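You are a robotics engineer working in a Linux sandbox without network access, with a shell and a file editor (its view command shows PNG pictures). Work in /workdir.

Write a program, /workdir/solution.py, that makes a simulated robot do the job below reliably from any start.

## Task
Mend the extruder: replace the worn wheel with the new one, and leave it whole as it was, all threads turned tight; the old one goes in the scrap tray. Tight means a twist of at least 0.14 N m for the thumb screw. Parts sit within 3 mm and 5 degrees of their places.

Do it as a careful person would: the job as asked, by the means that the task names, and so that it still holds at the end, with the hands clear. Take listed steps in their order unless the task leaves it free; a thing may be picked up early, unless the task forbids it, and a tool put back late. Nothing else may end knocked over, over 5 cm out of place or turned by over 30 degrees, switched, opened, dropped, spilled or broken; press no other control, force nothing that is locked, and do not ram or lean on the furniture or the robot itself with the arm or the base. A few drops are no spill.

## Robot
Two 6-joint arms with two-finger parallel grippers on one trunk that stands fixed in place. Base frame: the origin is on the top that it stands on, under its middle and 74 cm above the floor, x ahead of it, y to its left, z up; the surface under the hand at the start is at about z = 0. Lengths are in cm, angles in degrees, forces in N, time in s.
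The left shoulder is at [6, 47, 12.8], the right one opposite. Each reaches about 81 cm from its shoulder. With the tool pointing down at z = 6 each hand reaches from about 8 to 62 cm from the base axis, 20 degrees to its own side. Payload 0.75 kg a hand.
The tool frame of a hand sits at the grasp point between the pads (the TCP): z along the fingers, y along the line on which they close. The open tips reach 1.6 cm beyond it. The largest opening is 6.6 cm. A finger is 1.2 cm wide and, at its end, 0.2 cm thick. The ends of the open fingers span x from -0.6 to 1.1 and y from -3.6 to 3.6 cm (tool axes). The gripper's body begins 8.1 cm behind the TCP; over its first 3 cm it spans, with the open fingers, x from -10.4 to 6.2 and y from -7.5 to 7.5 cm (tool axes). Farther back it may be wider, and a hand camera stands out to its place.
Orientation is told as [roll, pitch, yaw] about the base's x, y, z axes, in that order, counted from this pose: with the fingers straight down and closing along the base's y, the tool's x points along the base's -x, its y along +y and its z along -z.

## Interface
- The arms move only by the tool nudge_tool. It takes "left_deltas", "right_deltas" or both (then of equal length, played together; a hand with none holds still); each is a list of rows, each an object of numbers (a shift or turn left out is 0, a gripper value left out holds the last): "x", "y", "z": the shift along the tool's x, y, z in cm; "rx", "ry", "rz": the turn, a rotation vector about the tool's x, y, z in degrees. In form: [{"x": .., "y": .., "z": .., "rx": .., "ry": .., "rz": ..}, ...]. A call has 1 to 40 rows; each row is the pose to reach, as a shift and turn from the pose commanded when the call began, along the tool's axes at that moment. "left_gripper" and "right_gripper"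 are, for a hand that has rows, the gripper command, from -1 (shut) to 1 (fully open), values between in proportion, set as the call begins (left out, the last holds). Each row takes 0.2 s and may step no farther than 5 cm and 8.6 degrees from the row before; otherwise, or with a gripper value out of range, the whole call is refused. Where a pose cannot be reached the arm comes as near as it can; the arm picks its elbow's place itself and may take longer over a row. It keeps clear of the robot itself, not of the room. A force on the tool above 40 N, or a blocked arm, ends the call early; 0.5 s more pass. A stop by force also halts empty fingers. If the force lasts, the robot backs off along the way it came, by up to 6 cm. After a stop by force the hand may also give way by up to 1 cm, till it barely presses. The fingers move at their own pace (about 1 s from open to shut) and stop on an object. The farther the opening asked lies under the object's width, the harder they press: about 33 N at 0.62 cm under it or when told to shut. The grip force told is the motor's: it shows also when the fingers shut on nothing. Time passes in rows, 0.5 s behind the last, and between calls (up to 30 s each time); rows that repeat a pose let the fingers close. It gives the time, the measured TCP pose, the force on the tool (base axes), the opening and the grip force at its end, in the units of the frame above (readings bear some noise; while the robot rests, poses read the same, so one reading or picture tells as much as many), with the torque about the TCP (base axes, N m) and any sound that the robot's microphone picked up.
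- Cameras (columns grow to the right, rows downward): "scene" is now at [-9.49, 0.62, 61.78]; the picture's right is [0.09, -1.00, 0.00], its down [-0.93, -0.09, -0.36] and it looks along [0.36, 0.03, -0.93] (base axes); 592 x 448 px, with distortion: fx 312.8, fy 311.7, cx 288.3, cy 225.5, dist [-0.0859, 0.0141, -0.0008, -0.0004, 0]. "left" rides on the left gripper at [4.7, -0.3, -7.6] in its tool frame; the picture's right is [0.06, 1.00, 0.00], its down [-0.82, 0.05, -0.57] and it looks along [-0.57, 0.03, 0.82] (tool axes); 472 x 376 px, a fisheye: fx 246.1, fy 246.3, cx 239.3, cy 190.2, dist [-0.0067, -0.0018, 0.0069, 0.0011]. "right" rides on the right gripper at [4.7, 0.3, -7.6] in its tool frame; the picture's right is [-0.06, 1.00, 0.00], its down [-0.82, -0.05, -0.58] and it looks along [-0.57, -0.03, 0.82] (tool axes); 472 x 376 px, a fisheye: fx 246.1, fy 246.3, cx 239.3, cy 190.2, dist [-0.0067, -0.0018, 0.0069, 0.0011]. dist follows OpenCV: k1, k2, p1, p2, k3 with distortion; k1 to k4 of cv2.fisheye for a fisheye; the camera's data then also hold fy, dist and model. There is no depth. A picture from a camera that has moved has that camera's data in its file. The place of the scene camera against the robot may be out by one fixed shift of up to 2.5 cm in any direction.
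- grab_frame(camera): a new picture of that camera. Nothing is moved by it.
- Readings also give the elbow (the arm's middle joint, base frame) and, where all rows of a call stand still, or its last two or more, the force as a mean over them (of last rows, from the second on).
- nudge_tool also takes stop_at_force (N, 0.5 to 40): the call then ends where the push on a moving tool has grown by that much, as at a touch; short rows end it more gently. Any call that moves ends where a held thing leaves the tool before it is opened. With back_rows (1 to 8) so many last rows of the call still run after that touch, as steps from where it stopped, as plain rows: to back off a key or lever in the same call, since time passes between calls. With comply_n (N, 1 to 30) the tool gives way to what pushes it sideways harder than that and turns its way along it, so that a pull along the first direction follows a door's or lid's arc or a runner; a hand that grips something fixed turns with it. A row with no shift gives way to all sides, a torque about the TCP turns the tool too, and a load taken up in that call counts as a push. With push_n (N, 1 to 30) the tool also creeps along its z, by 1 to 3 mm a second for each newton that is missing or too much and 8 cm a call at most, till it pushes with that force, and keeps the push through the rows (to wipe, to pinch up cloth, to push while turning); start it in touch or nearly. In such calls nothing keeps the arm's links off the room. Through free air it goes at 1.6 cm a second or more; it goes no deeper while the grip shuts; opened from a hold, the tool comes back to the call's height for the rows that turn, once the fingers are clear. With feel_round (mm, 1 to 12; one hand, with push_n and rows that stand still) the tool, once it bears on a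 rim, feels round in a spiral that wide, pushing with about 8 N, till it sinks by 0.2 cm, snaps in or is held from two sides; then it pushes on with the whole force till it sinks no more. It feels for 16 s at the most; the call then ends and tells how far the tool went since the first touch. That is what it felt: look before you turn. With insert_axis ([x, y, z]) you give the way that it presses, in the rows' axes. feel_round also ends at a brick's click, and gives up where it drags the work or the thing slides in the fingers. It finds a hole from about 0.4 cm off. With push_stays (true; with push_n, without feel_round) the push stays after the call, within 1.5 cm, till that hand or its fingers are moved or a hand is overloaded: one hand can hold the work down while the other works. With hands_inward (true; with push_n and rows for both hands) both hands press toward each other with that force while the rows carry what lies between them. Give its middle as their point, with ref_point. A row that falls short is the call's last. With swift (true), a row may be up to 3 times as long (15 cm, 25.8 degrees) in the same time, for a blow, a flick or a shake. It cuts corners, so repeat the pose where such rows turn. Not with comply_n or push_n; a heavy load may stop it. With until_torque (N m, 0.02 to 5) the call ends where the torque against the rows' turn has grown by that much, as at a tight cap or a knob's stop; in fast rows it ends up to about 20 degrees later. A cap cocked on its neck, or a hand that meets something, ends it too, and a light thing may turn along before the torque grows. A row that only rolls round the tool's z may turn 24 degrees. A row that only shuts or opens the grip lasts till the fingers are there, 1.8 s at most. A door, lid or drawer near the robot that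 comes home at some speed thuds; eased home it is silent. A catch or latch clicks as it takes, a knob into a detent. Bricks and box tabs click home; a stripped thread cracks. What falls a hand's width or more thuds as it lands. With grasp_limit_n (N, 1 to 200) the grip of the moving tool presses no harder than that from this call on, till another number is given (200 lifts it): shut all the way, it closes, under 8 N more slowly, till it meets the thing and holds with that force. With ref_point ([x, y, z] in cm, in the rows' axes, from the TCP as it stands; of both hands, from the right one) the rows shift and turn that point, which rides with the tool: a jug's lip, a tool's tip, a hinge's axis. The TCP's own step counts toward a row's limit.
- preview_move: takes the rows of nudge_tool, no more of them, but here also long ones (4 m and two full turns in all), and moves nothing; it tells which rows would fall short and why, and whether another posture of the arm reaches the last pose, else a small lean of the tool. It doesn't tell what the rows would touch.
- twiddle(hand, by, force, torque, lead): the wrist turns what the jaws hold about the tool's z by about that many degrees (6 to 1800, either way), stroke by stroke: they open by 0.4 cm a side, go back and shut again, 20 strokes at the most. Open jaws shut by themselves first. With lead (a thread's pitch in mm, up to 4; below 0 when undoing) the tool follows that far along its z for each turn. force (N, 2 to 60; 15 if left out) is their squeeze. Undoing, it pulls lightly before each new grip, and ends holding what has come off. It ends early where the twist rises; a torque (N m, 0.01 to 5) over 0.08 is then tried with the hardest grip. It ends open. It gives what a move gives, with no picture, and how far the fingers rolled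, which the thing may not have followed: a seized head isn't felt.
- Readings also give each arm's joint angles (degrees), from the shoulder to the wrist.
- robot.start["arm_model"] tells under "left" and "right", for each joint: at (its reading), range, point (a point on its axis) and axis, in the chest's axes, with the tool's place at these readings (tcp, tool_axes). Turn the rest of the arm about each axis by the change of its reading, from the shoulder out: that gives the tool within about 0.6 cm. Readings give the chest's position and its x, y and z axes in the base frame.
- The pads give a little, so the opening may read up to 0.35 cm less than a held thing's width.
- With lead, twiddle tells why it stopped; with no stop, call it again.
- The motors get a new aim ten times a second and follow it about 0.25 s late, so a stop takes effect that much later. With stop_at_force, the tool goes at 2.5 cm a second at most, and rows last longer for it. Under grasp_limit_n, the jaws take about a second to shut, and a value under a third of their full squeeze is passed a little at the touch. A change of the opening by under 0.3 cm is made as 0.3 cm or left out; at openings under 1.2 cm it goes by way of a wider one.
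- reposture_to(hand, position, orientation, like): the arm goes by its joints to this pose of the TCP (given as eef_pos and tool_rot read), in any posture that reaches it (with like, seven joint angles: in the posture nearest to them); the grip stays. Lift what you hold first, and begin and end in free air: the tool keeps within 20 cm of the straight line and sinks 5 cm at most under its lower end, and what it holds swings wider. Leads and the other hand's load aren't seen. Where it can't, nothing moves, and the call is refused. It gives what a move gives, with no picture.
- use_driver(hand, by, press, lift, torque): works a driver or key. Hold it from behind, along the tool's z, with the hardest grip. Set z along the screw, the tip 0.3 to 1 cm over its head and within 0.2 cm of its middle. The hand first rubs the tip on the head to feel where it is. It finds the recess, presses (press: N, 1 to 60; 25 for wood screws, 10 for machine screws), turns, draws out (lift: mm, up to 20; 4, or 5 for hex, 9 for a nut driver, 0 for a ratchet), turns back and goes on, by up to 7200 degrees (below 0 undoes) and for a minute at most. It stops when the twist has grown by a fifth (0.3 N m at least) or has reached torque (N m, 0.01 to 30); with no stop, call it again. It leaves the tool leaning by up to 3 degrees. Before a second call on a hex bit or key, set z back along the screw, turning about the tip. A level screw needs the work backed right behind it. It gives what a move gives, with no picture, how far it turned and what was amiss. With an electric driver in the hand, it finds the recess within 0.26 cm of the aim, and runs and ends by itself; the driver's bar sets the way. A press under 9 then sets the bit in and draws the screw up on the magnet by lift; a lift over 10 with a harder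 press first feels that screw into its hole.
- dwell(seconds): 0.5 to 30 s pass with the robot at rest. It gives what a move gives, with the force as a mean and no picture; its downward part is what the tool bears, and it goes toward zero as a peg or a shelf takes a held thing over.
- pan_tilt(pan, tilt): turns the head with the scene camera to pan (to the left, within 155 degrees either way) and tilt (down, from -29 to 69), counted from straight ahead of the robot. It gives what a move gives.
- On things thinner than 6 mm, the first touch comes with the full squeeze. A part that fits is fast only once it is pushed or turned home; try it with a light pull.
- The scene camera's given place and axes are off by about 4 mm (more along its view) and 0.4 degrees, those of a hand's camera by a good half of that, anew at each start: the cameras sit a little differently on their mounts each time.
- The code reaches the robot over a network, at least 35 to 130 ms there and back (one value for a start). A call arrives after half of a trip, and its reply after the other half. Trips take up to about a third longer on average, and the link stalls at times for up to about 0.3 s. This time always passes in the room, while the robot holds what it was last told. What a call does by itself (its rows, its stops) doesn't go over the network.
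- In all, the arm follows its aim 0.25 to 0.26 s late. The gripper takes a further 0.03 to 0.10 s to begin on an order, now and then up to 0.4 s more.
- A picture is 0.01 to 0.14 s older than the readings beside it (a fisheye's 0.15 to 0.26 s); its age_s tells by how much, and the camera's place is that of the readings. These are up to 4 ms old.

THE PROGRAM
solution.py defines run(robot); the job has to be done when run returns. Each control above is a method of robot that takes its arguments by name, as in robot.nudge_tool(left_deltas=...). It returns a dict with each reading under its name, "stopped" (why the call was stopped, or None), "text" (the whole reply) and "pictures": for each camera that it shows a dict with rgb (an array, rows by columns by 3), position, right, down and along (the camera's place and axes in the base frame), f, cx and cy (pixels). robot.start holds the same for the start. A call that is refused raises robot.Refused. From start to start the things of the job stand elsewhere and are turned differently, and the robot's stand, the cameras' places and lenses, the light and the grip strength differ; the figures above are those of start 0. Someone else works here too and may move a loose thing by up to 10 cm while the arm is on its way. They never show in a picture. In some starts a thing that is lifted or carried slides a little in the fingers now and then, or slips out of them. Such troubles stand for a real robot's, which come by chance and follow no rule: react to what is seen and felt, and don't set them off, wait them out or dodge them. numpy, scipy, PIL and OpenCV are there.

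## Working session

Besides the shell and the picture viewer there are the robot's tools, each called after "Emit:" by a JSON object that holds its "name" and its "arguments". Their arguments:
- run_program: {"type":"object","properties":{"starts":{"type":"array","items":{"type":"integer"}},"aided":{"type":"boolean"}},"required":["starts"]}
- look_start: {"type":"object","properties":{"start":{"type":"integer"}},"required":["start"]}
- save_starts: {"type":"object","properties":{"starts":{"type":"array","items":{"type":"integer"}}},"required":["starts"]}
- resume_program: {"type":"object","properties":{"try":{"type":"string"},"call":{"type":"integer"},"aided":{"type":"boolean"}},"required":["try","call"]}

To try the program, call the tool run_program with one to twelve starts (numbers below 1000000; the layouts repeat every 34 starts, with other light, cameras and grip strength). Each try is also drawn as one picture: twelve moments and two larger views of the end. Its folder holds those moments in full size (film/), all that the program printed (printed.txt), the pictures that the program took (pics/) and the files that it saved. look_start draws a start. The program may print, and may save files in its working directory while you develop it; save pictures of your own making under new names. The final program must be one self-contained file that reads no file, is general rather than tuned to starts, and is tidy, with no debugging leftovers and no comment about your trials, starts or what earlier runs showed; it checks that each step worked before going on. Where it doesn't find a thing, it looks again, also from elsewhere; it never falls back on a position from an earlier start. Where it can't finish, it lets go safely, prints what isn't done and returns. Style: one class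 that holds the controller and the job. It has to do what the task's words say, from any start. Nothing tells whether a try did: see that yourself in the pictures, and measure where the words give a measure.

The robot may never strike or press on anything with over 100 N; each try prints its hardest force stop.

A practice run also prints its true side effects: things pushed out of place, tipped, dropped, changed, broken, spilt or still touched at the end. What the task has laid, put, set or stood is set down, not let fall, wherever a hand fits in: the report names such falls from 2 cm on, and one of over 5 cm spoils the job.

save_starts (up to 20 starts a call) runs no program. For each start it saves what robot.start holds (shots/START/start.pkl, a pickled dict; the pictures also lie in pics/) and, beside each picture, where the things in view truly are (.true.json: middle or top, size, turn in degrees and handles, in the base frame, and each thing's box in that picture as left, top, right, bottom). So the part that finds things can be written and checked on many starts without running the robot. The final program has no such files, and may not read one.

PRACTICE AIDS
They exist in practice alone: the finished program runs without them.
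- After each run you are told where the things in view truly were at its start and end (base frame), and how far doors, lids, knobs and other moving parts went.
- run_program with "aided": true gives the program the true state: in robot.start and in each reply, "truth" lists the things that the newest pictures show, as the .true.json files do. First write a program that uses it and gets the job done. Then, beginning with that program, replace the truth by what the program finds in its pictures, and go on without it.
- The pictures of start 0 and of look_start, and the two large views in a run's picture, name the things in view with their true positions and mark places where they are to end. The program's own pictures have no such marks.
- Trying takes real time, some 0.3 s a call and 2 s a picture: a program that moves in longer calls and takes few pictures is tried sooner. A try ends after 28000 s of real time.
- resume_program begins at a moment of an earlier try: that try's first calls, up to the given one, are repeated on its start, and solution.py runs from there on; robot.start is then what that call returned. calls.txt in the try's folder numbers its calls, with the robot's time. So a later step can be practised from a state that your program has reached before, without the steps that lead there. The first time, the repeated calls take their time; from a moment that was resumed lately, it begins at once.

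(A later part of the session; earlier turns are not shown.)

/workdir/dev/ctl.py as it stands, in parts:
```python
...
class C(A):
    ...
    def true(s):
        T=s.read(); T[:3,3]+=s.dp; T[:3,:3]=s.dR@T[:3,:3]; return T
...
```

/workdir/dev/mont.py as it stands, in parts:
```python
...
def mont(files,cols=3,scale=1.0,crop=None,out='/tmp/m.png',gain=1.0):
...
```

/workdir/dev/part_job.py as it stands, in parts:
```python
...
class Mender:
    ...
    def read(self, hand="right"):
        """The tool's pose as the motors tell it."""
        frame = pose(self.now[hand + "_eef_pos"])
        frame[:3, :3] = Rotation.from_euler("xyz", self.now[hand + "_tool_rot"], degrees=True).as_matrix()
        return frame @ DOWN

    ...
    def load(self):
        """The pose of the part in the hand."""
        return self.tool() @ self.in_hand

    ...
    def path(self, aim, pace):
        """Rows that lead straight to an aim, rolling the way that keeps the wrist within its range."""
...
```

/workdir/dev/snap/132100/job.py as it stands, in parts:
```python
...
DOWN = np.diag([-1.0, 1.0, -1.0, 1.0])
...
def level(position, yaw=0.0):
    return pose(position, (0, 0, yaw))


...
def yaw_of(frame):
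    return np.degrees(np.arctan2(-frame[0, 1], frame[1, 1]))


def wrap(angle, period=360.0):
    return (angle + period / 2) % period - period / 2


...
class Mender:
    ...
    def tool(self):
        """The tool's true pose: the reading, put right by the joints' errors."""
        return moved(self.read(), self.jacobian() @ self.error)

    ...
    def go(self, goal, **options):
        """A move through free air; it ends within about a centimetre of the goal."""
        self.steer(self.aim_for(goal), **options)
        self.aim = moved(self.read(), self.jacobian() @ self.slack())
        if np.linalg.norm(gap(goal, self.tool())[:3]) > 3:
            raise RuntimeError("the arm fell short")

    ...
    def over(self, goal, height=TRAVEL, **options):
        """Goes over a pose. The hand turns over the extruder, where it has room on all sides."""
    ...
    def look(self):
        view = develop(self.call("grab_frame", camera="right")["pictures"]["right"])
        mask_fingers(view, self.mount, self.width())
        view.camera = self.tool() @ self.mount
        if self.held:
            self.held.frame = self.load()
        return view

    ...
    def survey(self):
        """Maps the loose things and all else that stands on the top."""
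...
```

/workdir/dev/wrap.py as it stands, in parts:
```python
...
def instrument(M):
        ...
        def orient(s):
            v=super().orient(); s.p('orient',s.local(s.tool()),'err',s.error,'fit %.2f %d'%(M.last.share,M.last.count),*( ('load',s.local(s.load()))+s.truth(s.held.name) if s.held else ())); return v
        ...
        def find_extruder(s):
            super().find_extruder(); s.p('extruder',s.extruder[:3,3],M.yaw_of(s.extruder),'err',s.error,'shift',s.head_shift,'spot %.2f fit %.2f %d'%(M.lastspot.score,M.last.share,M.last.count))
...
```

```bash
cd /workdir && sed -n 380,760p dev/part_job.py
```

```text
    def close_on(self, part):
        self.play([np.eye(4)] * 2, 0)
        if not self.holds(part):
            self.grip(part.opening)
            raise RuntimeError(f"the fingers missed the {part.name}")
        self.held, self.in_hand = part, inv(self.tool()) @ part.frame

    def let_go(self):
        part, self.held = self.held, None
        part.frame = self.load()
        self.grip(part.opening)

    def draw_off(self):
        """Lifts the held part straight up off the shaft."""
        for _ in range(10):
            if self.load()[2, 3] > TIP + 0.7:
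                return
            axis = level((*self.extruder[:2, 3], self.load()[2, 3] + 0.8), yaw_of(self.load()))
            self.step(axis @ inv(self.in_hand))
            if self.force()[2] < -16:
                break
        self.step(raised(self.tool(), -0.3))
        self.let_go()
        raise RuntimeError("it does not come off the shaft")

    def take_off(self, part):
        goal = part.frame @ hold(part)
        self.over(goal, opening=part.opening)
        self.orient()
        self.go(raised(goal, TIP + 2.8 - goal[2, 3]))
        self.orient()
        self.settle(raised(goal, 1.2), 0.12)
        self.settle(goal)
        self.close_on(part)
        self.draw_off()

    def approach(self, part):
        """Brings the open hand high over a part on the top, following it if it has moved. Gives the hold."""
        if part.frame is None:
            self.seek(part)
        for _ in range(4):
            known = level(part.frame[:3, 3], yaw_of(part.frame if part is self.bridge else self.extruder))
            options = [(yaw, lean) for yaw in range(-180, 180, 180 if part is self.bridge else 15)
                       for lean in (0, 15, -15, 30, -30)]
            costs = [abs(wrap(yaw + yaw_of(known))) / 30 + abs(lean) / 2 for yaw, lean in options]
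            yaw, lean = options[self.choose([known @ level(0, yaw) @ hold(part, lean) for yaw, lean in options],
                                            costs, part.opening + 0.6, part)]
            known = known @ level(0, yaw)
            self.over(known @ hold(part, lean), opening=part.opening + 0.6)
            self.seek(part)
            if np.linalg.norm(gap(part.frame, known)[:2]) < 1.8 and np.linalg.norm(gap(self.tool(), known)[:2]) < 4:
                turn = wrap(yaw_of(part.frame) - yaw_of(known), 180) * (part is self.bridge)
                part.frame = level(part.frame[:3, 3], yaw_of(known) + turn)
                return hold(part, lean)
        raise RuntimeError(f"the {part.name} does not stay in place")

    def take_up(self, part):
        grasp = self.approach(part)
        self.go(raised(part.frame @ grasp, 4.5))
        self.follow(part, 24)
        self.settle(raised(part.frame @ grasp, 2.2), 0.15)
        self.follow(part)
        if part is self.wheel:
            self.feel_top(part, grasp)
        self.settle(part.frame @ grasp)
        self.follow(part, 8)
        self.settle(part.frame @ grasp, 0.1)
        self.close_on(part)
        self.in_hand = inv(self.tool()) @ self.refine(self.look(), part, (0.3, 0.3, 0, 0, 0, 2 * (part is self.bridge)), 8).frame

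    def feel_top(self, part, grasp):
        """Touches the top beside a part with the fingertips, which tells how far the part is from the camera."""
        self.settle(raised(part.frame @ grasp, 0.4), 0.15)
        if self.press(lambda z: raised(part.frame @ grasp, z), -1.8):
            raise RuntimeError("the fingers do not meet the top")
        height = carry(self.tool(), finger_corners(self.width(), 0))[:, 2].min()
        part.frame = raised(part.frame, height - part.frame[2, 3])
        self.step(part.frame @ grasp)
        self.follow(part)

    def set_down(self, place):
        goal = place @ inv(self.in_hand)
        self.over(goal)
        self.go(raised(goal, 2.4))
        self.settle(raised(goal, 0.9), 0.2)
        if self.press(lambda z: raised(goal, z), -1.2):
            raise RuntimeError("there is nothing to set it on")
        self.let_go()
        self.rise()

    def thread(self, part):
        """Pecks the held part onto the shaft's tip, correcting the aim after each miss."""
        turns = [0, 180]
        turn = turns[self.choose([raised(self.extruder, TIP) @ level(0, t) @ inv(self.in_hand) for t in turns],
                                 [abs(wrap(yaw_of(self.extruder) + t)) / 30 for t in turns], part.opening, *self.things)]
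        offset = np.zeros(3)

        def goal_at(height):
            return self.extruder @ level(offset + (0, 0, height), turn) @ inv(self.in_hand)

        self.over(goal_at(TIP))
        self.orient()
        self.go(goal_at(TIP + 1.6))
        for offset in np.array([(0, 0), (0, 0), (0, -1), (0, 1), (1, 0), (-1, 0), (0, -2), (0, 2)]) @ np.eye(2, 3) * 0.12:
            self.settle(goal_at(TIP + 0.9), 0.15, 2)
            self.watch_load(self.orient())
            self.settle(goal_at(TIP + 0.8), 0.06)
            if self.press(goal_at, TIP - 0.35):
                offset = np.r_[carry(inv(self.extruder), self.load()[:3, 3])[:2], 0]
                return goal_at
            self.step(goal_at(TIP + 1.1))
        raise RuntimeError(f"the {part.name} does not go onto the shaft")

    def watch_load(self, view):
        """Measures how the held part sits in the fingers."""
        part = self.held
        part.frame = self.load()
        spread = (0.1, 0.15, 0.15, 2, 1, 1) if part is self.bridge else (0.05, 0.15, 0.02, 0, 0, 0)
        found = self.refine(view, part, spread, 8)
        if part is not self.wheel:
            self.in_hand = inv(self.tool()) @ found.frame

    def mesh(self, goal_at):
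        """Turns the gear a little under a light push till its teeth drop between the pinion's."""
        for _ in range(8):
            if self.press(goal_at, self.gear.seat + 0.3):
                return
            self.steer(self.aim @ self.in_hand @ level(0, 2.5) @ inv(self.in_hand))
            self.in_hand = self.in_hand @ level(0, -2.5)

    # ------------------------------------------------------------ thumb screws

    def reach_screw(self, side):
        goal = self.extruder @ level((0, side * POST, SCREW_GRIP), 90) @ DOWN
        self.over(goal, opening=3.2)
        self.orient()
        self.go(raised(goal, 2.0))
        self.settle(raised(goal, 0.5), 0.15)
        self.orient()
        self.settle(goal, 0.06)
        return goal

    def stroke(self, centre, way, sink, **options):
        """One turn of the wrist with the screw's head in the fingers. Gives the angle and whether it ran free."""
        self.roll(-way * WRIST - self.wrist())
        self.settle(level(centre[:3, 3], yaw_of(self.tool() @ DOWN)) @ DOWN, 0.1, 3)
        self.play([np.eye(4)] * 2, 0)
        if abs(self.width() - 1.85) > 0.2:
            self.grip(3.2)
            raise RuntimeError("the fingers missed the screw's head")
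        start = self.wrist()
        free = self.roll(way * 2 * WRIST, sink, **options)
        angle = abs(self.wrist() - start)
        self.grip(3.2)
        return angle, free

    def undo(self, side):
        centre = self.reach_screw(side)
        for k in range(6):
            self.stroke(raised(centre, 0.05 * k), -1, -0.07)
        self.rise()

    def tighten(self, side):
        if side in self.turned_in:
            self.undo(side)
        self.turned_in.add(side)
        centre, total = self.reach_screw(side), 0
        for k in range(10):
            angle, free = self.stroke(raised(centre, max(0.15 - 0.05 * k, 0)), 1, 0.07 if k < 6 else 0.25,
                                      pace=12, until_torque=0.1)
            total += angle
            if not free and self.nip(centre) > 0.18:
                self.rise()
                if total < 900:
                    raise RuntimeError("the screw jams")
                return
        raise RuntimeError("the screw does not come tight")

    def nip(self, centre):
        """Turns a seated screw on till the pads slip on its head. Gives the twist."""
        self.roll(-self.wrist() - 25)
        self.settle(level(centre[:3, 3], yaw_of(self.tool() @ DOWN)) @ DOWN @ pose((-0.15, 0, 0.05)), 0.06)
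        self.play([np.eye(4)] * 2, 0)
        twists = []
        for _ in range(12):
            self.roll(4, about=0.15)
            twists.append(self.now["right_torque"][2])
        self.grip(3.2)
        return np.convolve(twists, np.ones(3) / 3, "valid").max()

    # ------------------------------------------------------------ the job

    def find_extruder(self):
        """Finds the extruder from the head, then from the hand; the hand's finding sets the frame."""
        self.rise(34)
        self.park_left()
        self.park()
        self.calibrate()
        self.head_shift, self.error = np.zeros(3), np.zeros(6)
        for pan in (0, -25, 25):
            view = self.look_from_head(pan)
            rough = spot(view, CLOSED)
            if rough.score > 0.2:
                break
        else:
            raise RuntimeError("the extruder is not to be seen")
        for _ in range(2):
            start = inv(view.camera) @ rough.frame
            rough.frame = view.camera @ fit(view, CLOSED, start, start, (1, 1, 1, 0, 0, 4), 6).frame
        yaw = yaw_of(rough.frame)
        self.go(level((*rough.frame[:2, 3], 19), yaw + 90) @ DOWN, opening=4.6)
        view = self.look()
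        near = spot(view, CLOSED, np.linalg.norm(GRID - rough.frame[:2, 3], axis=2) < 8)
        if near.score < 0.1:
            raise RuntimeError("the hand does not see the extruder")
        found = SimpleNamespace(frame=inv(view.camera) @ level(near.frame[:3, 3], yaw + wrap(yaw_of(near.frame) - yaw, 180)))
        for _ in range(3):
            found = fit(view, CLOSED, found.frame, found.frame, (1, 1, 1, 4, 4, 4), 12)
        if found.share < 0.6:
            raise RuntimeError("the extruder's outline is not clear")
        seen = view.camera @ found.frame

        def upright(x):
            return level((*(seen[:2, 3] + x), 0), yaw)

        def errors(x):
            return np.linalg.solve(self.jacobian(), gap(upright(x) @ inv(seen) @ self.read(), self.read()))

        slopes = np.stack([errors(e) - errors(np.zeros(2)) for e in np.eye(2)], 1)
        best = np.linalg.lstsq(slopes, -errors(np.zeros(2)), rcond=None)[0]
        self.extruder, self.error = upright(best), errors(best)
        self.head_shift = self.extruder[:3, 3] - rough.frame[:3, 3]
        for part in (self.bridge, self.gear, self.worn):
            part.frame = self.seat_of(part)

    def survey(self):
        """Maps the loose things and all else that stands on the top."""
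        self.park()
        view = self.look_from_head()
        self.room = np.ones(GRID.shape[:2])
        for item in (self.tray, self.block, self.wheel):
            self.sight(view, item)
        strange = (from_above(view, view.maps["green"], 0) < 0.3) & (self.in_sight(view, 1.5) > 0.5)
        strange = cv2.morphologyEx(np.uint8(strange), cv2.MORPH_OPEN, np.ones((13, 13)))
        self.room = cv2.distanceTransform(1 - strange, cv2.DIST_L2, 5) * CELL
        self.over(self.extruder @ hold(self.bridge))
        if self.wheel.frame is None:
            self.seek(self.wheel)

    def set_aside(self, part):
        if self.on_shaft(part):
            self.take_off(part)
            self.set_down(self.free_place(part))

    def scrap(self):
        if self.on_shaft(self.worn):
            self.take_off(self.worn)
        elif self.held is not self.worn:
            self.take_up(self.worn)
        self.rise()
        self.seek(self.tray)
        for _ in range(4):
            known = self.tray.frame
            options = [(carry(known, (x, y, 0.4)), yaw, lean) for x in (-1.2, 0, 1.2) for y in (-2.2, 0, 2.2)
                       for yaw in (0, -45, 45) for lean in (0, 15, 30, 45)]
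            places = [level(at, yaw) @ pose(turn=(lean, 0, 0)) for at, yaw, lean in options]
            goals = [place @ inv(self.in_hand) for place in places]
            costs = [np.linalg.norm(at[:2] - known[:2, 3]) / 2 + abs(yaw) / 20 + lean / 4 + self.strain(goal)
                     for (at, yaw, lean), goal in zip(options, goals)]
            k = self.choose(goals, costs, 2.4, self.tray, self.worn)
            self.over(goals[k])
            found = self.refine(self.look(), self.tray, (1, 1, 0, 0, 0, 4), 24)
            if found.share > 0.4 and found.count > 40:
                self.set_down(found.frame @ inv(known) @ places[k])
                self.tray.frame = found.frame
                return
            self.seek(self.tray)
        raise RuntimeError("the tray does not stay in place")

    def mount_part(self, part):
        self.take_up(part)
        goal_at = self.thread(part)
        if part is self.gear:
            self.mesh(goal_at)
        self.press(goal_at, part.seat - 0.3, 12)
        if self.load()[2, 3] > part.seat + 0.3:
            raise RuntimeError(f"the {part.name} does not go down to its seat")
        self.let_go()
        part.frame = self.seat_of(part)
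        self.rise()

    def recover(self):
        """Gets the hand empty and up again; a part that is still held is set down."""
        part = self.held
        if part and not self.holds(part):
            part.frame = self.held = None
        elif part:
            part.frame = self.load()
            if self.on_shaft(part):
                self.draw_off()
            self.rise()
            self.set_down(self.free_place(part))
        self.rise()

    def attempt(self, name, action, *arguments):
        for tries in range(4):
            try:
                if tries:
                    self.recover()
                action(*arguments)
                return True
            except (RuntimeError, self.robot.Refused) as trouble:
                print(f"{name}: {trouble}")
        return False

    def mend(self):
        steps = [("find the extruder", self.find_extruder), ("look over the top", self.survey),
                 ("undo the first screw", self.undo, -1), ("undo the second screw", self.undo, 1),
                 ("take off the bridge", self.set_aside, self.bridge), ("take off the gear", self.set_aside, self.gear),
                 ("put the worn wheel in the tray", self.scrap), ("fit the new wheel", self.mount_part, self.wheel),
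                 ("fit the gear", self.mount_part, self.gear), ("fit the bridge", self.mount_part, self.bridge),
                 ("tighten the first screw", self.tighten, -1), ("tighten the second screw", self.tighten, 1)]
        while steps and self.attempt(*steps[0]):
            steps.pop(0)
        self.attempt("let go", self.recover)
        self.attempt("take the hand away", self.park)
        print("Not done: " + ", ".join(step[0] for step in steps) if steps else "The extruder is mended.")


def run(robot):
    Mender(robot).mend()
```

```bash
cd /workdir && cat dev/wrap.py dev/build.py dev/usewrap.sh dev/showlog.py dev/dbg.py dev/mont.py; ls runs | tail -40
```

```text
"""dev wrapper: logs everything"""
import sys,time,pickle,functools,traceback,warnings,json
import numpy as np
np.set_printoptions(precision=2,suppress=True,linewidth=200)
def instrument(M):
    class Dev(M.Mender):
        depth=0
        def call(s,name,**k):
            o=super().call(name,**k); s.n+=1
            s.log.append(dict(name=name,args=k,cmd=s.aim.copy(),error=s.error.copy(),mount=s.mount,extruder=s.extruder,in_hand=s.in_hand,held=s.held and s.held.name,out={a:b for a,b in o.items() if a!='pictures'}))
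            if name=='grab_frame': s.log[-1]['pic']=dict(o['pictures'][k['camera']]); s.npic=len(s.log)
            if 'truth' in o and name=='grab_frame': s.tr=o['truth']
            ex=[t for t in o['text'].split('\n') if t and not t.startswith(('left','chest','head','right_','t:','right joints','taken'))]
            if ex and name!='grab_frame': s.p('TEXT',ex)
            return o
        def p(s,*a): print('%4d %5.0f'%(len(s.log),s.now['t'])+' '*s.depth,*a)
        def local(s,T): return np.r_[(M.inv(s.extruder)@T)[:3,3]] if s.extruder is not None else T[:3,3]
        def truth(s,name):
            name={'gear':'reduction gear','bridge':'extruder bridge','tray':'scrap tray'}.get(name,name)
            for t in getattr(s,'tr',[]):
                if t['name']==name and 'centre' in t: return 'TRUE',np.array(t['centre'])-(12,-6,t['size'][2]/2),t['yaw'],t['tilt']
            return ()
        def step(s,goal):
            super().step(goal)
            if s.verbose: s.p('  step',s.local(s.load() if s.held else s.tool()),'miss',M.gap(goal,s.tool())[:3],'F',s.force())
        def press(s,*a,**k):
            s.verbose=True
            try: r=super().press(*a,**k); s.p('press ->',r); return r
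            finally: s.verbose=False
        def draw_off(s):
            s.verbose=True
            try: return super().draw_off()
            finally: s.verbose=False
        def orient(s):
            v=super().orient(); s.p('orient',s.local(s.tool()),'err',s.error,'fit %.2f %d'%(M.last.share,M.last.count),*( ('load',s.local(s.load()))+s.truth(s.held.name) if s.held else ())); return v
        def refine(s,view,part,spread,search):
            r=super().refine(view,part,spread,search); h=M.inv(s.tool())@r.frame
            s.p('refine',part.name,s.local(r.frame),'%.1f'%M.yaw_of(M.inv(s.extruder)@r.frame),'%.2f %d'%(r.share,r.count),'in hand',h[:3,3],'was',(M.inv(s.tool())@part.frame)[:3,3],*s.truth(part.name)); return r
        def sight(s,view,item):
            r=super().sight(view,item); s.p('sight',item.name,'%.2f'%M.lastspot.score,s.local(M.lastspot.frame) if M.lastspot.frame is not None else None,*s.truth(item.name)); return r
        def choose(s,goals,costs,opening,*w):
            k=super().choose(goals,costs,opening,*w); g=goals[k]
            s.p('choose',g[:3,3],'yaw %.0f'%M.yaw_of(g@M.DOWN),'axis',g[:3,2],'cost %.1f'%costs[k],'clear %.1f'%s.clearance(M.carry(g,M.hand_points(opening)),*w).min()); return k
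        def in_reach(s,g):
            r=super().in_reach(g); s.log.append(dict(name='preview',out={})); return r
        def stroke(s,*a,**k):
            r=super().stroke(*a,**k); s.p('stroke',r[1],'%.0f'%r[0],s.local(s.tool()),'F',s.log[-2]['out']['right_contact_force'],'T',s.log[-2]['out']['right_torque'][2],'w',s.log[-2]['out']['right_gripper_width'],s.log[-2]['out']['right_grasp_force']); return r
        def nip(s,*a):
            n=len(s.log); r=super().nip(*a); s.p('nip %.2f'%r,[l['out']['right_torque'][2] for l in s.log[n:] if l['out']['right_grasp_force']>5],s.local(s.tool())); return r
        def close_on(s,part):
            a=s.tool()[:3,3]
            try: super().close_on(part)
            finally: s.p('close',part.name,s.width(),s.now['right_grasp_force'],'moved',s.tool()[:3,3]-a,'F',s.force())
        def let_go(s):
            n=s.held; super().let_go(); s.p('let go',n.name,s.local(n.frame))
        def calibrate(s):
            M.fits=[]; super().calibrate(); s.p('mount',s.mount[:3,3],[(M.inv(f.frame)[:3,3],round(f.share,2)) for f in M.fits])
        def find_extruder(s):
            super().find_extruder(); s.p('extruder',s.extruder[:3,3],M.yaw_of(s.extruder),'err',s.error,'shift',s.head_shift,'spot %.2f fit %.2f %d'%(M.lastspot.score,M.last.share,M.last.count))
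        def attempt(s,name,action,*a):
            s.p('=====',name)
            pickle.dump({k:v for k,v in s.__dict__.items() if k not in('robot','log')}|{'now':{k:v for k,v in s.now.items() if k!='pictures'}},open('state_%s.pkl'%name.replace(' ','_'),'wb'))
            return super().attempt(name,action,*a)
    fit,spot=M.fit,M.spot; M.fits=[]
    def f(*a,**k): M.last=fit(*a,**k); M.fits.append(M.last); return M.last
    def g(*a,**k): M.lastspot=spot(*a,**k); return M.lastspot
    M.fit,M.spot=f,g
    Dev.n=0; Dev.verbose=False
    return Dev
def play(M,robot,state=None,skip=()):
    Dev=instrument(M)
    if state:
        d=Dev.__new__(Dev); d.__dict__.update(pickle.load(open(state,'rb'))); d.robot=robot
        first=state.split('state_')[-1][:-4].replace('_',' '); old=d.attempt; go=[False]
        def attempt(name,*a):
            go[0]|=name==first
            return old(name,*a) if go[0] else True
        d.attempt=attempt
    else: d=Dev(robot)
    d.log=[]
    try: d.mend()
    finally: pickle.dump(d.log,open('log.pkl','wb'))
import re,sys
out=open('/workdir/dev/part_vision.py').read().rstrip()+'\n'
for n in ('part_find','part_job'):
    t=open(f'/workdir/dev/{n}.py').read()
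    t=re.sub(r'^from part_\w+ import \*\n+','',t)
    out+='\n\n'+t.rstrip()+'\n'
open(sys.argv[1] if len(sys.argv)>1 else '/workdir/solution.py','w').write(out)
#!/bin/bash
# snapshot the parts so that edits during a run do not matter
d=/workdir/dev/snap/$(date +%H%M%S); mkdir -p $d; python3 /workdir/dev/build.py $d/job.py; cp /workdir/dev/wrap.py $d/
cat > /workdir/solution.py <<F
import sys; sys.path.insert(0,'$d')
import job, wrap
def run(robot): wrap.play(job,robot$1)
F
cat /workdir/solution.py
import pickle,sys,numpy as np
np.set_printoptions(precision=2,suppress=True,linewidth=200)
L=pickle.load(open('/workdir/runs/%s/log.pkl'%sys.argv[1],'rb'))
for i in range(int(sys.argv[2]),min(len(L),int(sys.argv[3]))):
    l=L[i];o=l['out']
    if 'right_eef_pos' not in o: print(i+1,l['name']); continue
    a=l.get('args',{})
    print(i+1,l['name'],len(a.get('right_deltas',[])),'t',o['t'],o['right_eef_pos'],o['right_tool_rot'],'w',o['right_gripper_width'],o['right_grasp_force'],'F',o['right_contact_force'],'q',o['right_joint angles'],o['stopped'] or '')
import cv2,numpy as np,pickle,sys
sys.path.insert(0,'/workdir/dev')
from part_vision import *
from mont import mont
np.set_printoptions(precision=2,suppress=True,linewidth=170)
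def draw(v,items,s=3,gain=1.2):
    im=cv2.resize(np.asarray(v.lens['rgb'])[:,:,::-1],None,fx=s,fy=s,interpolation=cv2.INTER_CUBIC)
    im=(255*(im/255.)**(1/gain)).astype(np.uint8)
    b=cv2.resize(v.blind,None,fx=s,fy=s)>.5; im[b]=im[b]*.8+(40,0,0)
    for it in items:
        model,frame=it[:2]
        pts,pixel,normal,st=silhouette(v,model,frame,it[2] if len(it)>2 else ())
        if len(pts)<2: continue
        offset,good=find_edges(v,pixel,normal,st,2)
        for p,n,o,g in zip(pixel,normal,offset,good):
            q=lambda a:tuple(int(round(t)) for t in (a+.5)*s-.5)
            c=g and abs(o)<1
            cv2.circle(im,q(p),1,(0,255,0) if c else ((0,0,255) if g else (255,0,0)),-1)
            if g and not c: cv2.line(im,q(p),q(p+n*o),(0,0,255),1)
    return im
def readpose(o,h='right'):
    T=pose(o[h+'_eef_pos']); T[:3,:3]=Rotation.from_euler('xyz',o[h+'_tool_rot'],degrees=True).as_matrix(); return T@DOWN
def logviews(run):
    out=[];last=None
    for i,l in enumerate(pickle.load(open('/workdir/runs/%s/log.pkl'%run,'rb'))):
        if 'right_eef_pos' in l['out']: last=l['out']
        if 'pic' in l and last is not None: out.append((i+1,develop(l['pic']),last,l))
    return out
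import cv2,sys,numpy as np,glob,os
def mont(files,cols=3,scale=1.0,crop=None,out='/tmp/m.png',gain=1.0):
    ims=[]
    for f in files:
        im=cv2.imread(f) if isinstance(f,str) else f
        if crop: im=im[crop[1]:crop[3],crop[0]:crop[2]]
        im=cv2.resize(im,None,fx=scale,fy=scale,interpolation=cv2.INTER_CUBIC)
        if gain!=1: im=(255*(im/255.)**(1/gain)).astype(np.uint8)
        if isinstance(f,str): cv2.putText(im,os.path.basename(f)[:-4],(4,14),0,0.5,(255,255,0),1)
        ims.append(im)
    H=max(i.shape[0] for i in ims);W=max(i.shape[1] for i in ims)
    ims=[cv2.copyMakeBorder(i,0,H-i.shape[0],0,W-i.shape[1],0) for i in ims]
    while len(ims)%cols: ims.append(np.zeros_like(ims[0]))
    cv2.imwrite(out,np.vstack([np.hstack(ims[i:i+cols]) for i in range(0,len(ims),cols)]))
if __name__=='__main__':
    import argparse
    p=argparse.ArgumentParser();p.add_argument('f',nargs='+');p.add_argument('-c',type=int,default=3);p.add_argument('-s',type=float,default=1);p.add_argument('-x');p.add_argument('-o',default='/tmp/m.png');p.add_argument('-g',type=float,default=1)
    a=p.parse_args();mont(a.f,a.c,a.s,[int(v) for v in a.x.split(',')] if a.x else None,a.o,a.g)
016_start1
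017_start1
018_start1
019_start1
020_start1
021_start1
022_start1
023_start1
024_start1
025_start33
026_start0
027_start2
027_start3
027_start4
027_start5
028_start10
028_start11
028_start12
028_start13
028_start14
028_start15
028_start16
028_start2
028_start6
028_start7
028_start8
028_start9
029_start17
029_start18
029_start19
029_start20
029_start21
029_start22
029_start23
029_start24
029_start25
029_start26
029_start27
029_start28
030_start24
```

View /workdir/start0/pics/000_scene.png

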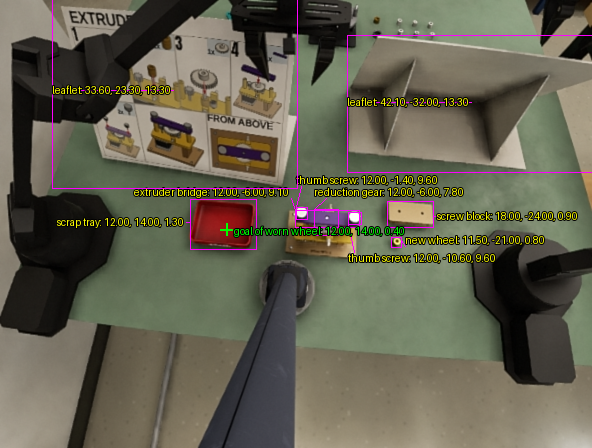

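```bash
cd /workdir && ls runs/029_start27 runs/029_start27/film runs/029_start27/pics | head -120; cat runs/029_start27/printed.txt; ls shots | head -50; python3 -c "
import json,glob
f=glob.glob('shots/1/pics/*scene*.true.json')+glob.glob('shots/1/*scene*.true.json')
print(f)
print(open(f[0]).read()[:5000])"
```

```text
runs/029_start27:
calls.txt
film
film.png
pics
printed.txt
solution.py

runs/029_start27/film:
00_0s.png
01_21s.png
02_39s.png
03_74s.png
04_102s.png
05_131s.png
06_173s.png
07_214s.png
08_265s.png
09_363s.png
10_447s.png
11_499s.png

runs/029_start27/pics:
000_left.json
000_left.png
000_right.json
000_right.png
000_scene.json
000_scene.png
006_right.json
006_right.png
008_right.json
008_right.png
010_right.json
010_right.png
014_scene.json
014_scene.png
016_right.json
016_right.png
023_scene.json
023_scene.png
027_right.json
027_right.png
030_right.json
030_right.png
078_right.json
078_right.png
081_right.json
081_right.png
127_right.json
127_right.png
129_right.json
129_right.png
144_right.json
144_right.png
146_right.json
146_right.png
172_right.json
172_right.png
174_right.json
174_right.png
190_right.json
190_right.png
192_right.json
192_right.png
196_right.json
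196_right.png
201_right.json
201_right.png
217_right.json
217_right.png
219_right.json
219_right.png
226_right.json
226_right.png
235_right.json
235_right.png
242_right.json
242_right.png
245_right.json
245_right.png
251_right.json
251_right.png
254_right.json
254_right.png
267_right.json
267_right.png
280_right.json
280_right.png
311_right.json
311_right.png
313_right.json
313_right.png
318_right.json
318_right.png
321_right.json
321_right.png
323_right.json
323_right.png
325_right.json
325_right.png
331_right.json
331_right.png
333_right.json
333_right.png
337_right.json
337_right.png
340_right.json
340_right.png
353_right.json
353_right.png
361_right.json
361_right.png
368_right.json
368_right.png
375_right.json
375_right.png
382_right.json
382_right.png
387_right.json
take off the bridge: stopped in row 2 (right hand): the held thing left the tool; the commanded pose is now the measured one
fit the gear: the gear is not where it was
fit the gear: the gear does not go onto the shaft
fit the gear: stopped in row 2 (right hand): the held thing left the tool; the commanded pose is now the measured one
fit the gear: the gear is not to be seen
Not done: fit the gear, fit the bridge, tighten the first screw, tighten the second screw
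0
1
10
11
12
13
14
15
16
17
18
19
2
20
21
22
23
24
25
26
27
28
29
3
30
31
32
33
4
5
6
7
8
9
['shots/1/pics/000_scene.true.json']
{"time_s": 0.0, "things": [{"name": "new wheel", "centre": [5.5, -21.0, 0.8], "size": [1.5, 1.4, 1.6], "yaw": 63.0, "tilt": 0, "foot_top_z": [0.0, 1.6], "box": [390, 265, 399, 273]}, {"name": "reduction gear", "centre": [12.0, -6.0, 7.8], "size": [4.8, 4.8, 1.6], "yaw": -90.0, "tilt": 0, "foot_top_z": [7.0, 8.6], "box": [319, 215, 341, 239]}, {"name": "extruder bridge", "centre": [12.0, -6.0, 9.1], "size": [11.2, 2.4, 0.8], "yaw": -90.0, "tilt": 0, "foot_top_z": [8.7, 9.5], "box": [302, 216, 359, 231]}, {"name": "thumb screw", "centre": [12.0, -1.4, 9.6], "size": [2.0, 2.0, 2.6], "yaw": -90.0, "tilt": 0, "foot_top_z": [8.3, 10.9], "box": [303, 214, 313, 225]}, {"name": "thumb screw", "centre": [12.0, -10.6, 9.6], "size": [2.0, 2.0, 2.6], "yaw": -90.0, "tilt": 0, "foot_top_z": [8.3, 10.9], "box": [350, 216, 361, 227]}, {"name": "scrap", "top": [16.5, 5.8, 0.4], "size": [11.4, 8.4], "yaw": 177.0}, {"name": "leaflet", "centre": [42.1, -32.0, 13.3], "size": [42.0, 19.3, 26.5], "yaw": 90.0, "tilt": 0, "foot_top_z": [0.0, 26.5], "box": [342, 57, 595, 174]}, {"name": "screw block", "centre": [18.0, -24.0, 0.9], "size": [9.2, 4.4, 1.8], "yaw": -90.0, "tilt": 0, "foot_top_z": [0.0, 1.8], "box": [382, 205, 426, 227]}, {"name": "leaflet", "centre": [41.5, 16.1, 13.3], "size": [42.0, 19.3, 26.5], "yaw": -84.0, "tilt": 0, "foot_top_z": [0.0, 26.5], "box": [112, 14, 333, 165]}]}
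```

```bash
cd /workdir && cat > /tmp/fb.py <<'E'
import sys,glob,pickle; sys.path.insert(0,'/workdir/dev')
from dbg import *
res=[]
for run in sorted(glob.glob('runs/028_*'))+sorted(glob.glob('runs/027_*')):
    L=pickle.load(open(run+'/log.pkl','rb'))
    for i,l in enumerate(L):
        if 'pic' in l and l['args']['camera']=='right':
            p=l['pic']; d=np.array([18,-24,1.8])-p['position']; n=np.linalg.norm(d)
            if n<19 and d@p['along']/n>0.85: res.append((n,run,i,p['rgb']))
res.sort(key=lambda r:r[0])
print(len(res),[(round(r[0],1),r[1][5:],r[2]) for r in res[:40]])
seen=set();ims=[]
for r in res:
    if r[1] in seen: continue
    seen.add(r[1]); ims.append(np.asarray(r[3])[:,:,::-1].copy()); print(r[:3])
mont(ims[:6],3,1.2)
E
python3 /tmp/fb.py
```

```text
0 []Traceback (most recent call last):
  File "/tmp/fb.py", line 16, in <module>
    mont(ims[:6],3,1.2)
    ~~~~^^^^^^^^^^^^^^^
  File "/workdir/dev/mont.py", line 11, in mont
    H=max(i.shape[0] for i in ims);W=max(i.shape[1] for i in ims)
ValueError: max() iterable argument is empty
```

View /tmp/m.png

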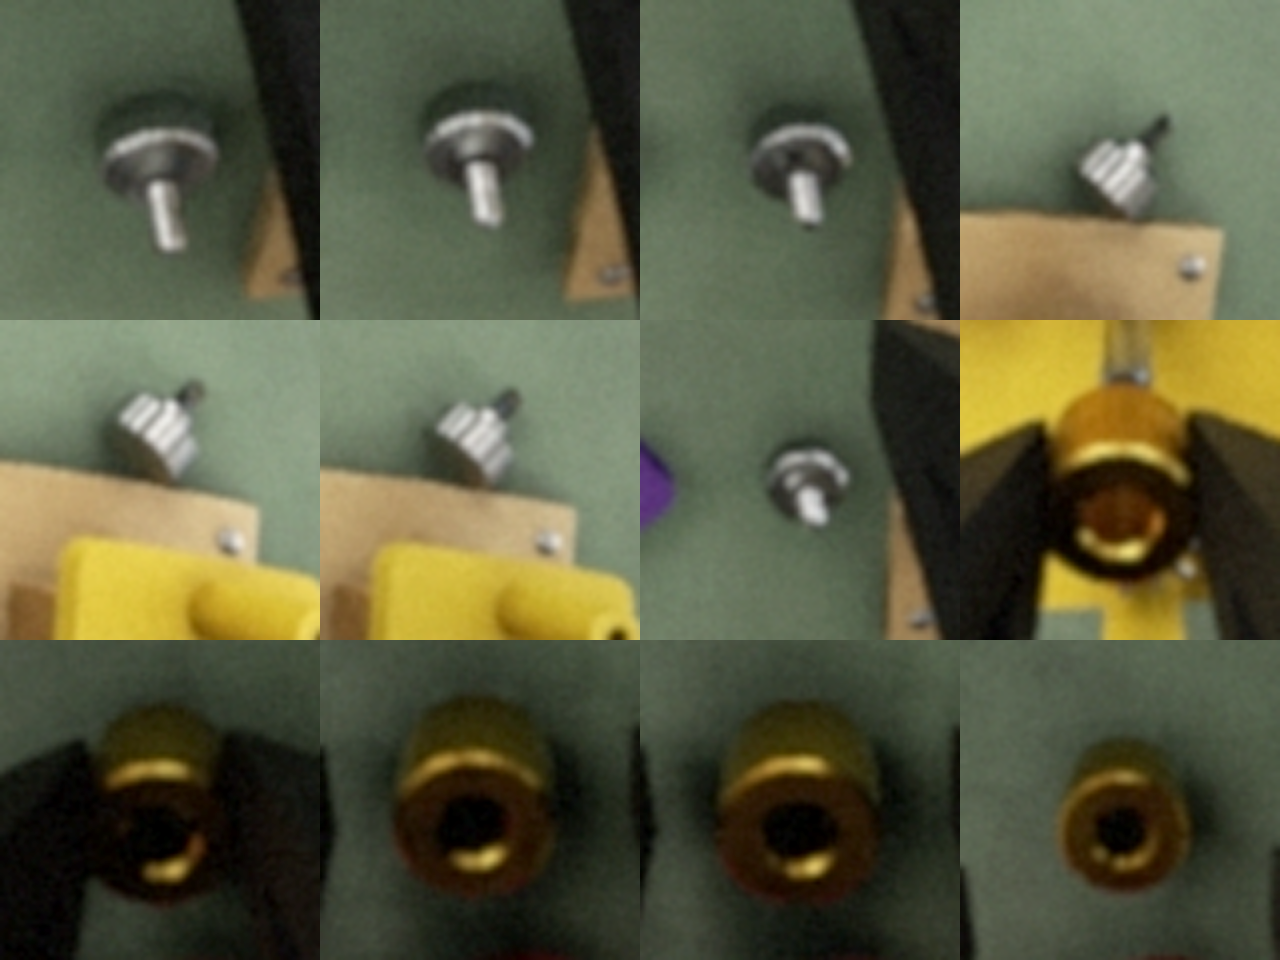

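```bash
cd /workdir && python3 - <<'E'
s=open('dev/wrap.py').read()
s=s.replace("def p(s,*a): print('%4d %5.0f'%(len(s.log),s.now['t'])+' '*s.depth,*a)","def p(s,*a):\n            with open('detail.txt','a') as f: print('%4d %5.0f'%(len(s.log),s.now['t'])+' '*s.depth,*a,file=f)")
open('dev/wrap.py','w').write(s)
E
mkdir -p dev/snap/blk && python3 dev/build.py dev/snap/blk/job.py && cp dev/wrap.py dev/snap/blk/
cat > solution.py <<'E'
import sys,pickle; sys.path.insert(0,'/workdir/dev/snap/blk')
import job, wrap
from job import *
import wrap as W
def run(robot):
    D=W.instrument(job); d=D(robot); d.log=[]
    try:
        d.find_extruder(); d.survey(); d.orient()
        print(d.block.frame, yaw_of(d.block.frame))
        for yaw,z,y in ((90,15,0),(90,8,0),(90,6,2.2),(90,4.5,-2.2),(0,8,0),(0,5,0),(180,8,0),(135,6,0)):
            g=d.block.frame@level((0,y,z),yaw)@DOWN
            if abs(wrap_(yaw_of(d.tool()@DOWN)-yaw_of(g@DOWN)))>10: d.over(g,opening=3.2)
            d.go(g); d.look()
    finally: pickle.dump(d.log,open('log.pkl','wb'))
wrap_=job.wrap
E
```

```text
(no output)
```

Emit:
{"name": "run_program", "arguments": {"starts": [1,5], "aided": true}}

```text
start 1: the program ran to its end; ended at 72 s after 48 calls; force stops 0; side effects: none; picture: runs/031_start1/film.png
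truly, at the start (base frame, cm): new wheel middle [5.5, -21.0, 0.8], turned 63.0 degrees; reduction gear middle [12.0, -6.0, 7.8], turned -90.0 degrees; extruder bridge middle [12.0, -6.0, 9.1], turned -90.0 degrees; thumb screw middle [12.0, -1.4, 9.6], turned -90.0 degrees; thumb screw middle [12.0, -10.6, 9.6], turned -90.0 degrees; scrap top [16.5, 5.8, 0.4], turned 177.0 degrees; leaflet middle [42.1, -32.0, 13.3], turned 90.0 degrees; screw block middle [18.0, -24.0, 0.9], turned -90.0 degrees; leaflet middle [41.5, 16.1, 13.3], turned -84.0 degrees
truly, at the end (base frame, cm): new wheel middle [5.5, -21.0, 0.8], turned 63.0 degrees; reduction gear middle [12.0, -6.0, 7.8], turned -90.0 degrees; extruder bridge middle [12.0, -6.0, 9.1], turned -90.0 degrees; thumb screw middle [12.0, -1.4, 9.6], turned -90.0 degrees; thumb screw middle [12.0, -10.6, 9.6], turned -90.0 degrees; scrap top [16.5, 5.8, 0.4], turned 177.0 degrees; screw block middle [18.0, -24.0, 0.9], turned -90.0 degrees; leaflet middle [42.1, -32.0, 13.3], turned 90.0 degrees; scrap tray middle [16.5, 5.8, 1.3], turned 177.0 degrees; leaflet middle [41.5, 16.1, 13.3], turned -84.0 degrees
[[  1.    0.    0.   18.2]
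 [  0.    1.    0.  -24.6]
 [  0.    0.    1.    0. ]
 [  0.    0.    0.    1. ]] -0.0

start 5: the program ran to its end; ended at 73 s after 48 calls; force stops 0; side effects: none; picture: runs/031_start5/film.png
truly, at the start (base frame, cm): new wheel middle [6.1, -15.6, 0.8], turned 112.0 degrees; reduction gear middle [12.0, -6.0, 7.8], turned -90.0 degrees; extruder bridge middle [12.0, -6.0, 9.1], turned -90.0 degrees; thumb screw middle [12.0, -1.4, 9.6], turned -90.0 degrees; thumb screw middle [12.0, -10.6, 9.6], turned -90.0 degrees; scrap top [12.0, 14.0, 0.4], turned -90.0 degrees; leaflet middle [42.1, -32.0, 13.3], turned 90.0 degrees; screw block middle [18.0, -24.0, 0.9], turned -90.0 degrees; leaflet middle [36.1, 22.9, 13.3], turned -74.0 degrees; thumb nut middle [64.0, -29.5, 0.7], turned 90.0 degrees
truly, at the end (base frame, cm): new wheel middle [6.1, -15.6, 0.8], turned 112.0 degrees; reduction gear middle [12.0, -6.0, 7.8], turned -90.0 degrees; extruder bridge middle [12.0, -6.0, 9.1], turned -90.0 degrees; thumb screw middle [12.0, -1.4, 9.6], turned -90.0 degrees; thumb screw middle [12.0, -10.6, 9.6], turned -90.0 degrees; scrap top [12.0, 14.0, 0.4], turned -90.0 degrees; screw block middle [18.0, -24.0, 0.9], turned -90.0 degrees; leaflet middle [42.1, -32.0, 13.3], turned 90.0 degrees; leaflet middle [36.1, 22.9, 13.3], turned -74.0 degrees; scrap tray middle [12.0, 14.0, 1.3], turned -90.0 degrees
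[[  1.    0.    0.   18.4]
 [  0.    1.    0.  -24.2]
 [  0.    0.    1.    0. ]
 [  0.    0.    0.    1. ]] -0.0
```

```bash
cd /workdir && ls runs/031_start1/pics/*right.png | tail -8 | xargs python3 dev/mont.py -c 3 -s 1.1
```

```text
(no output)
```

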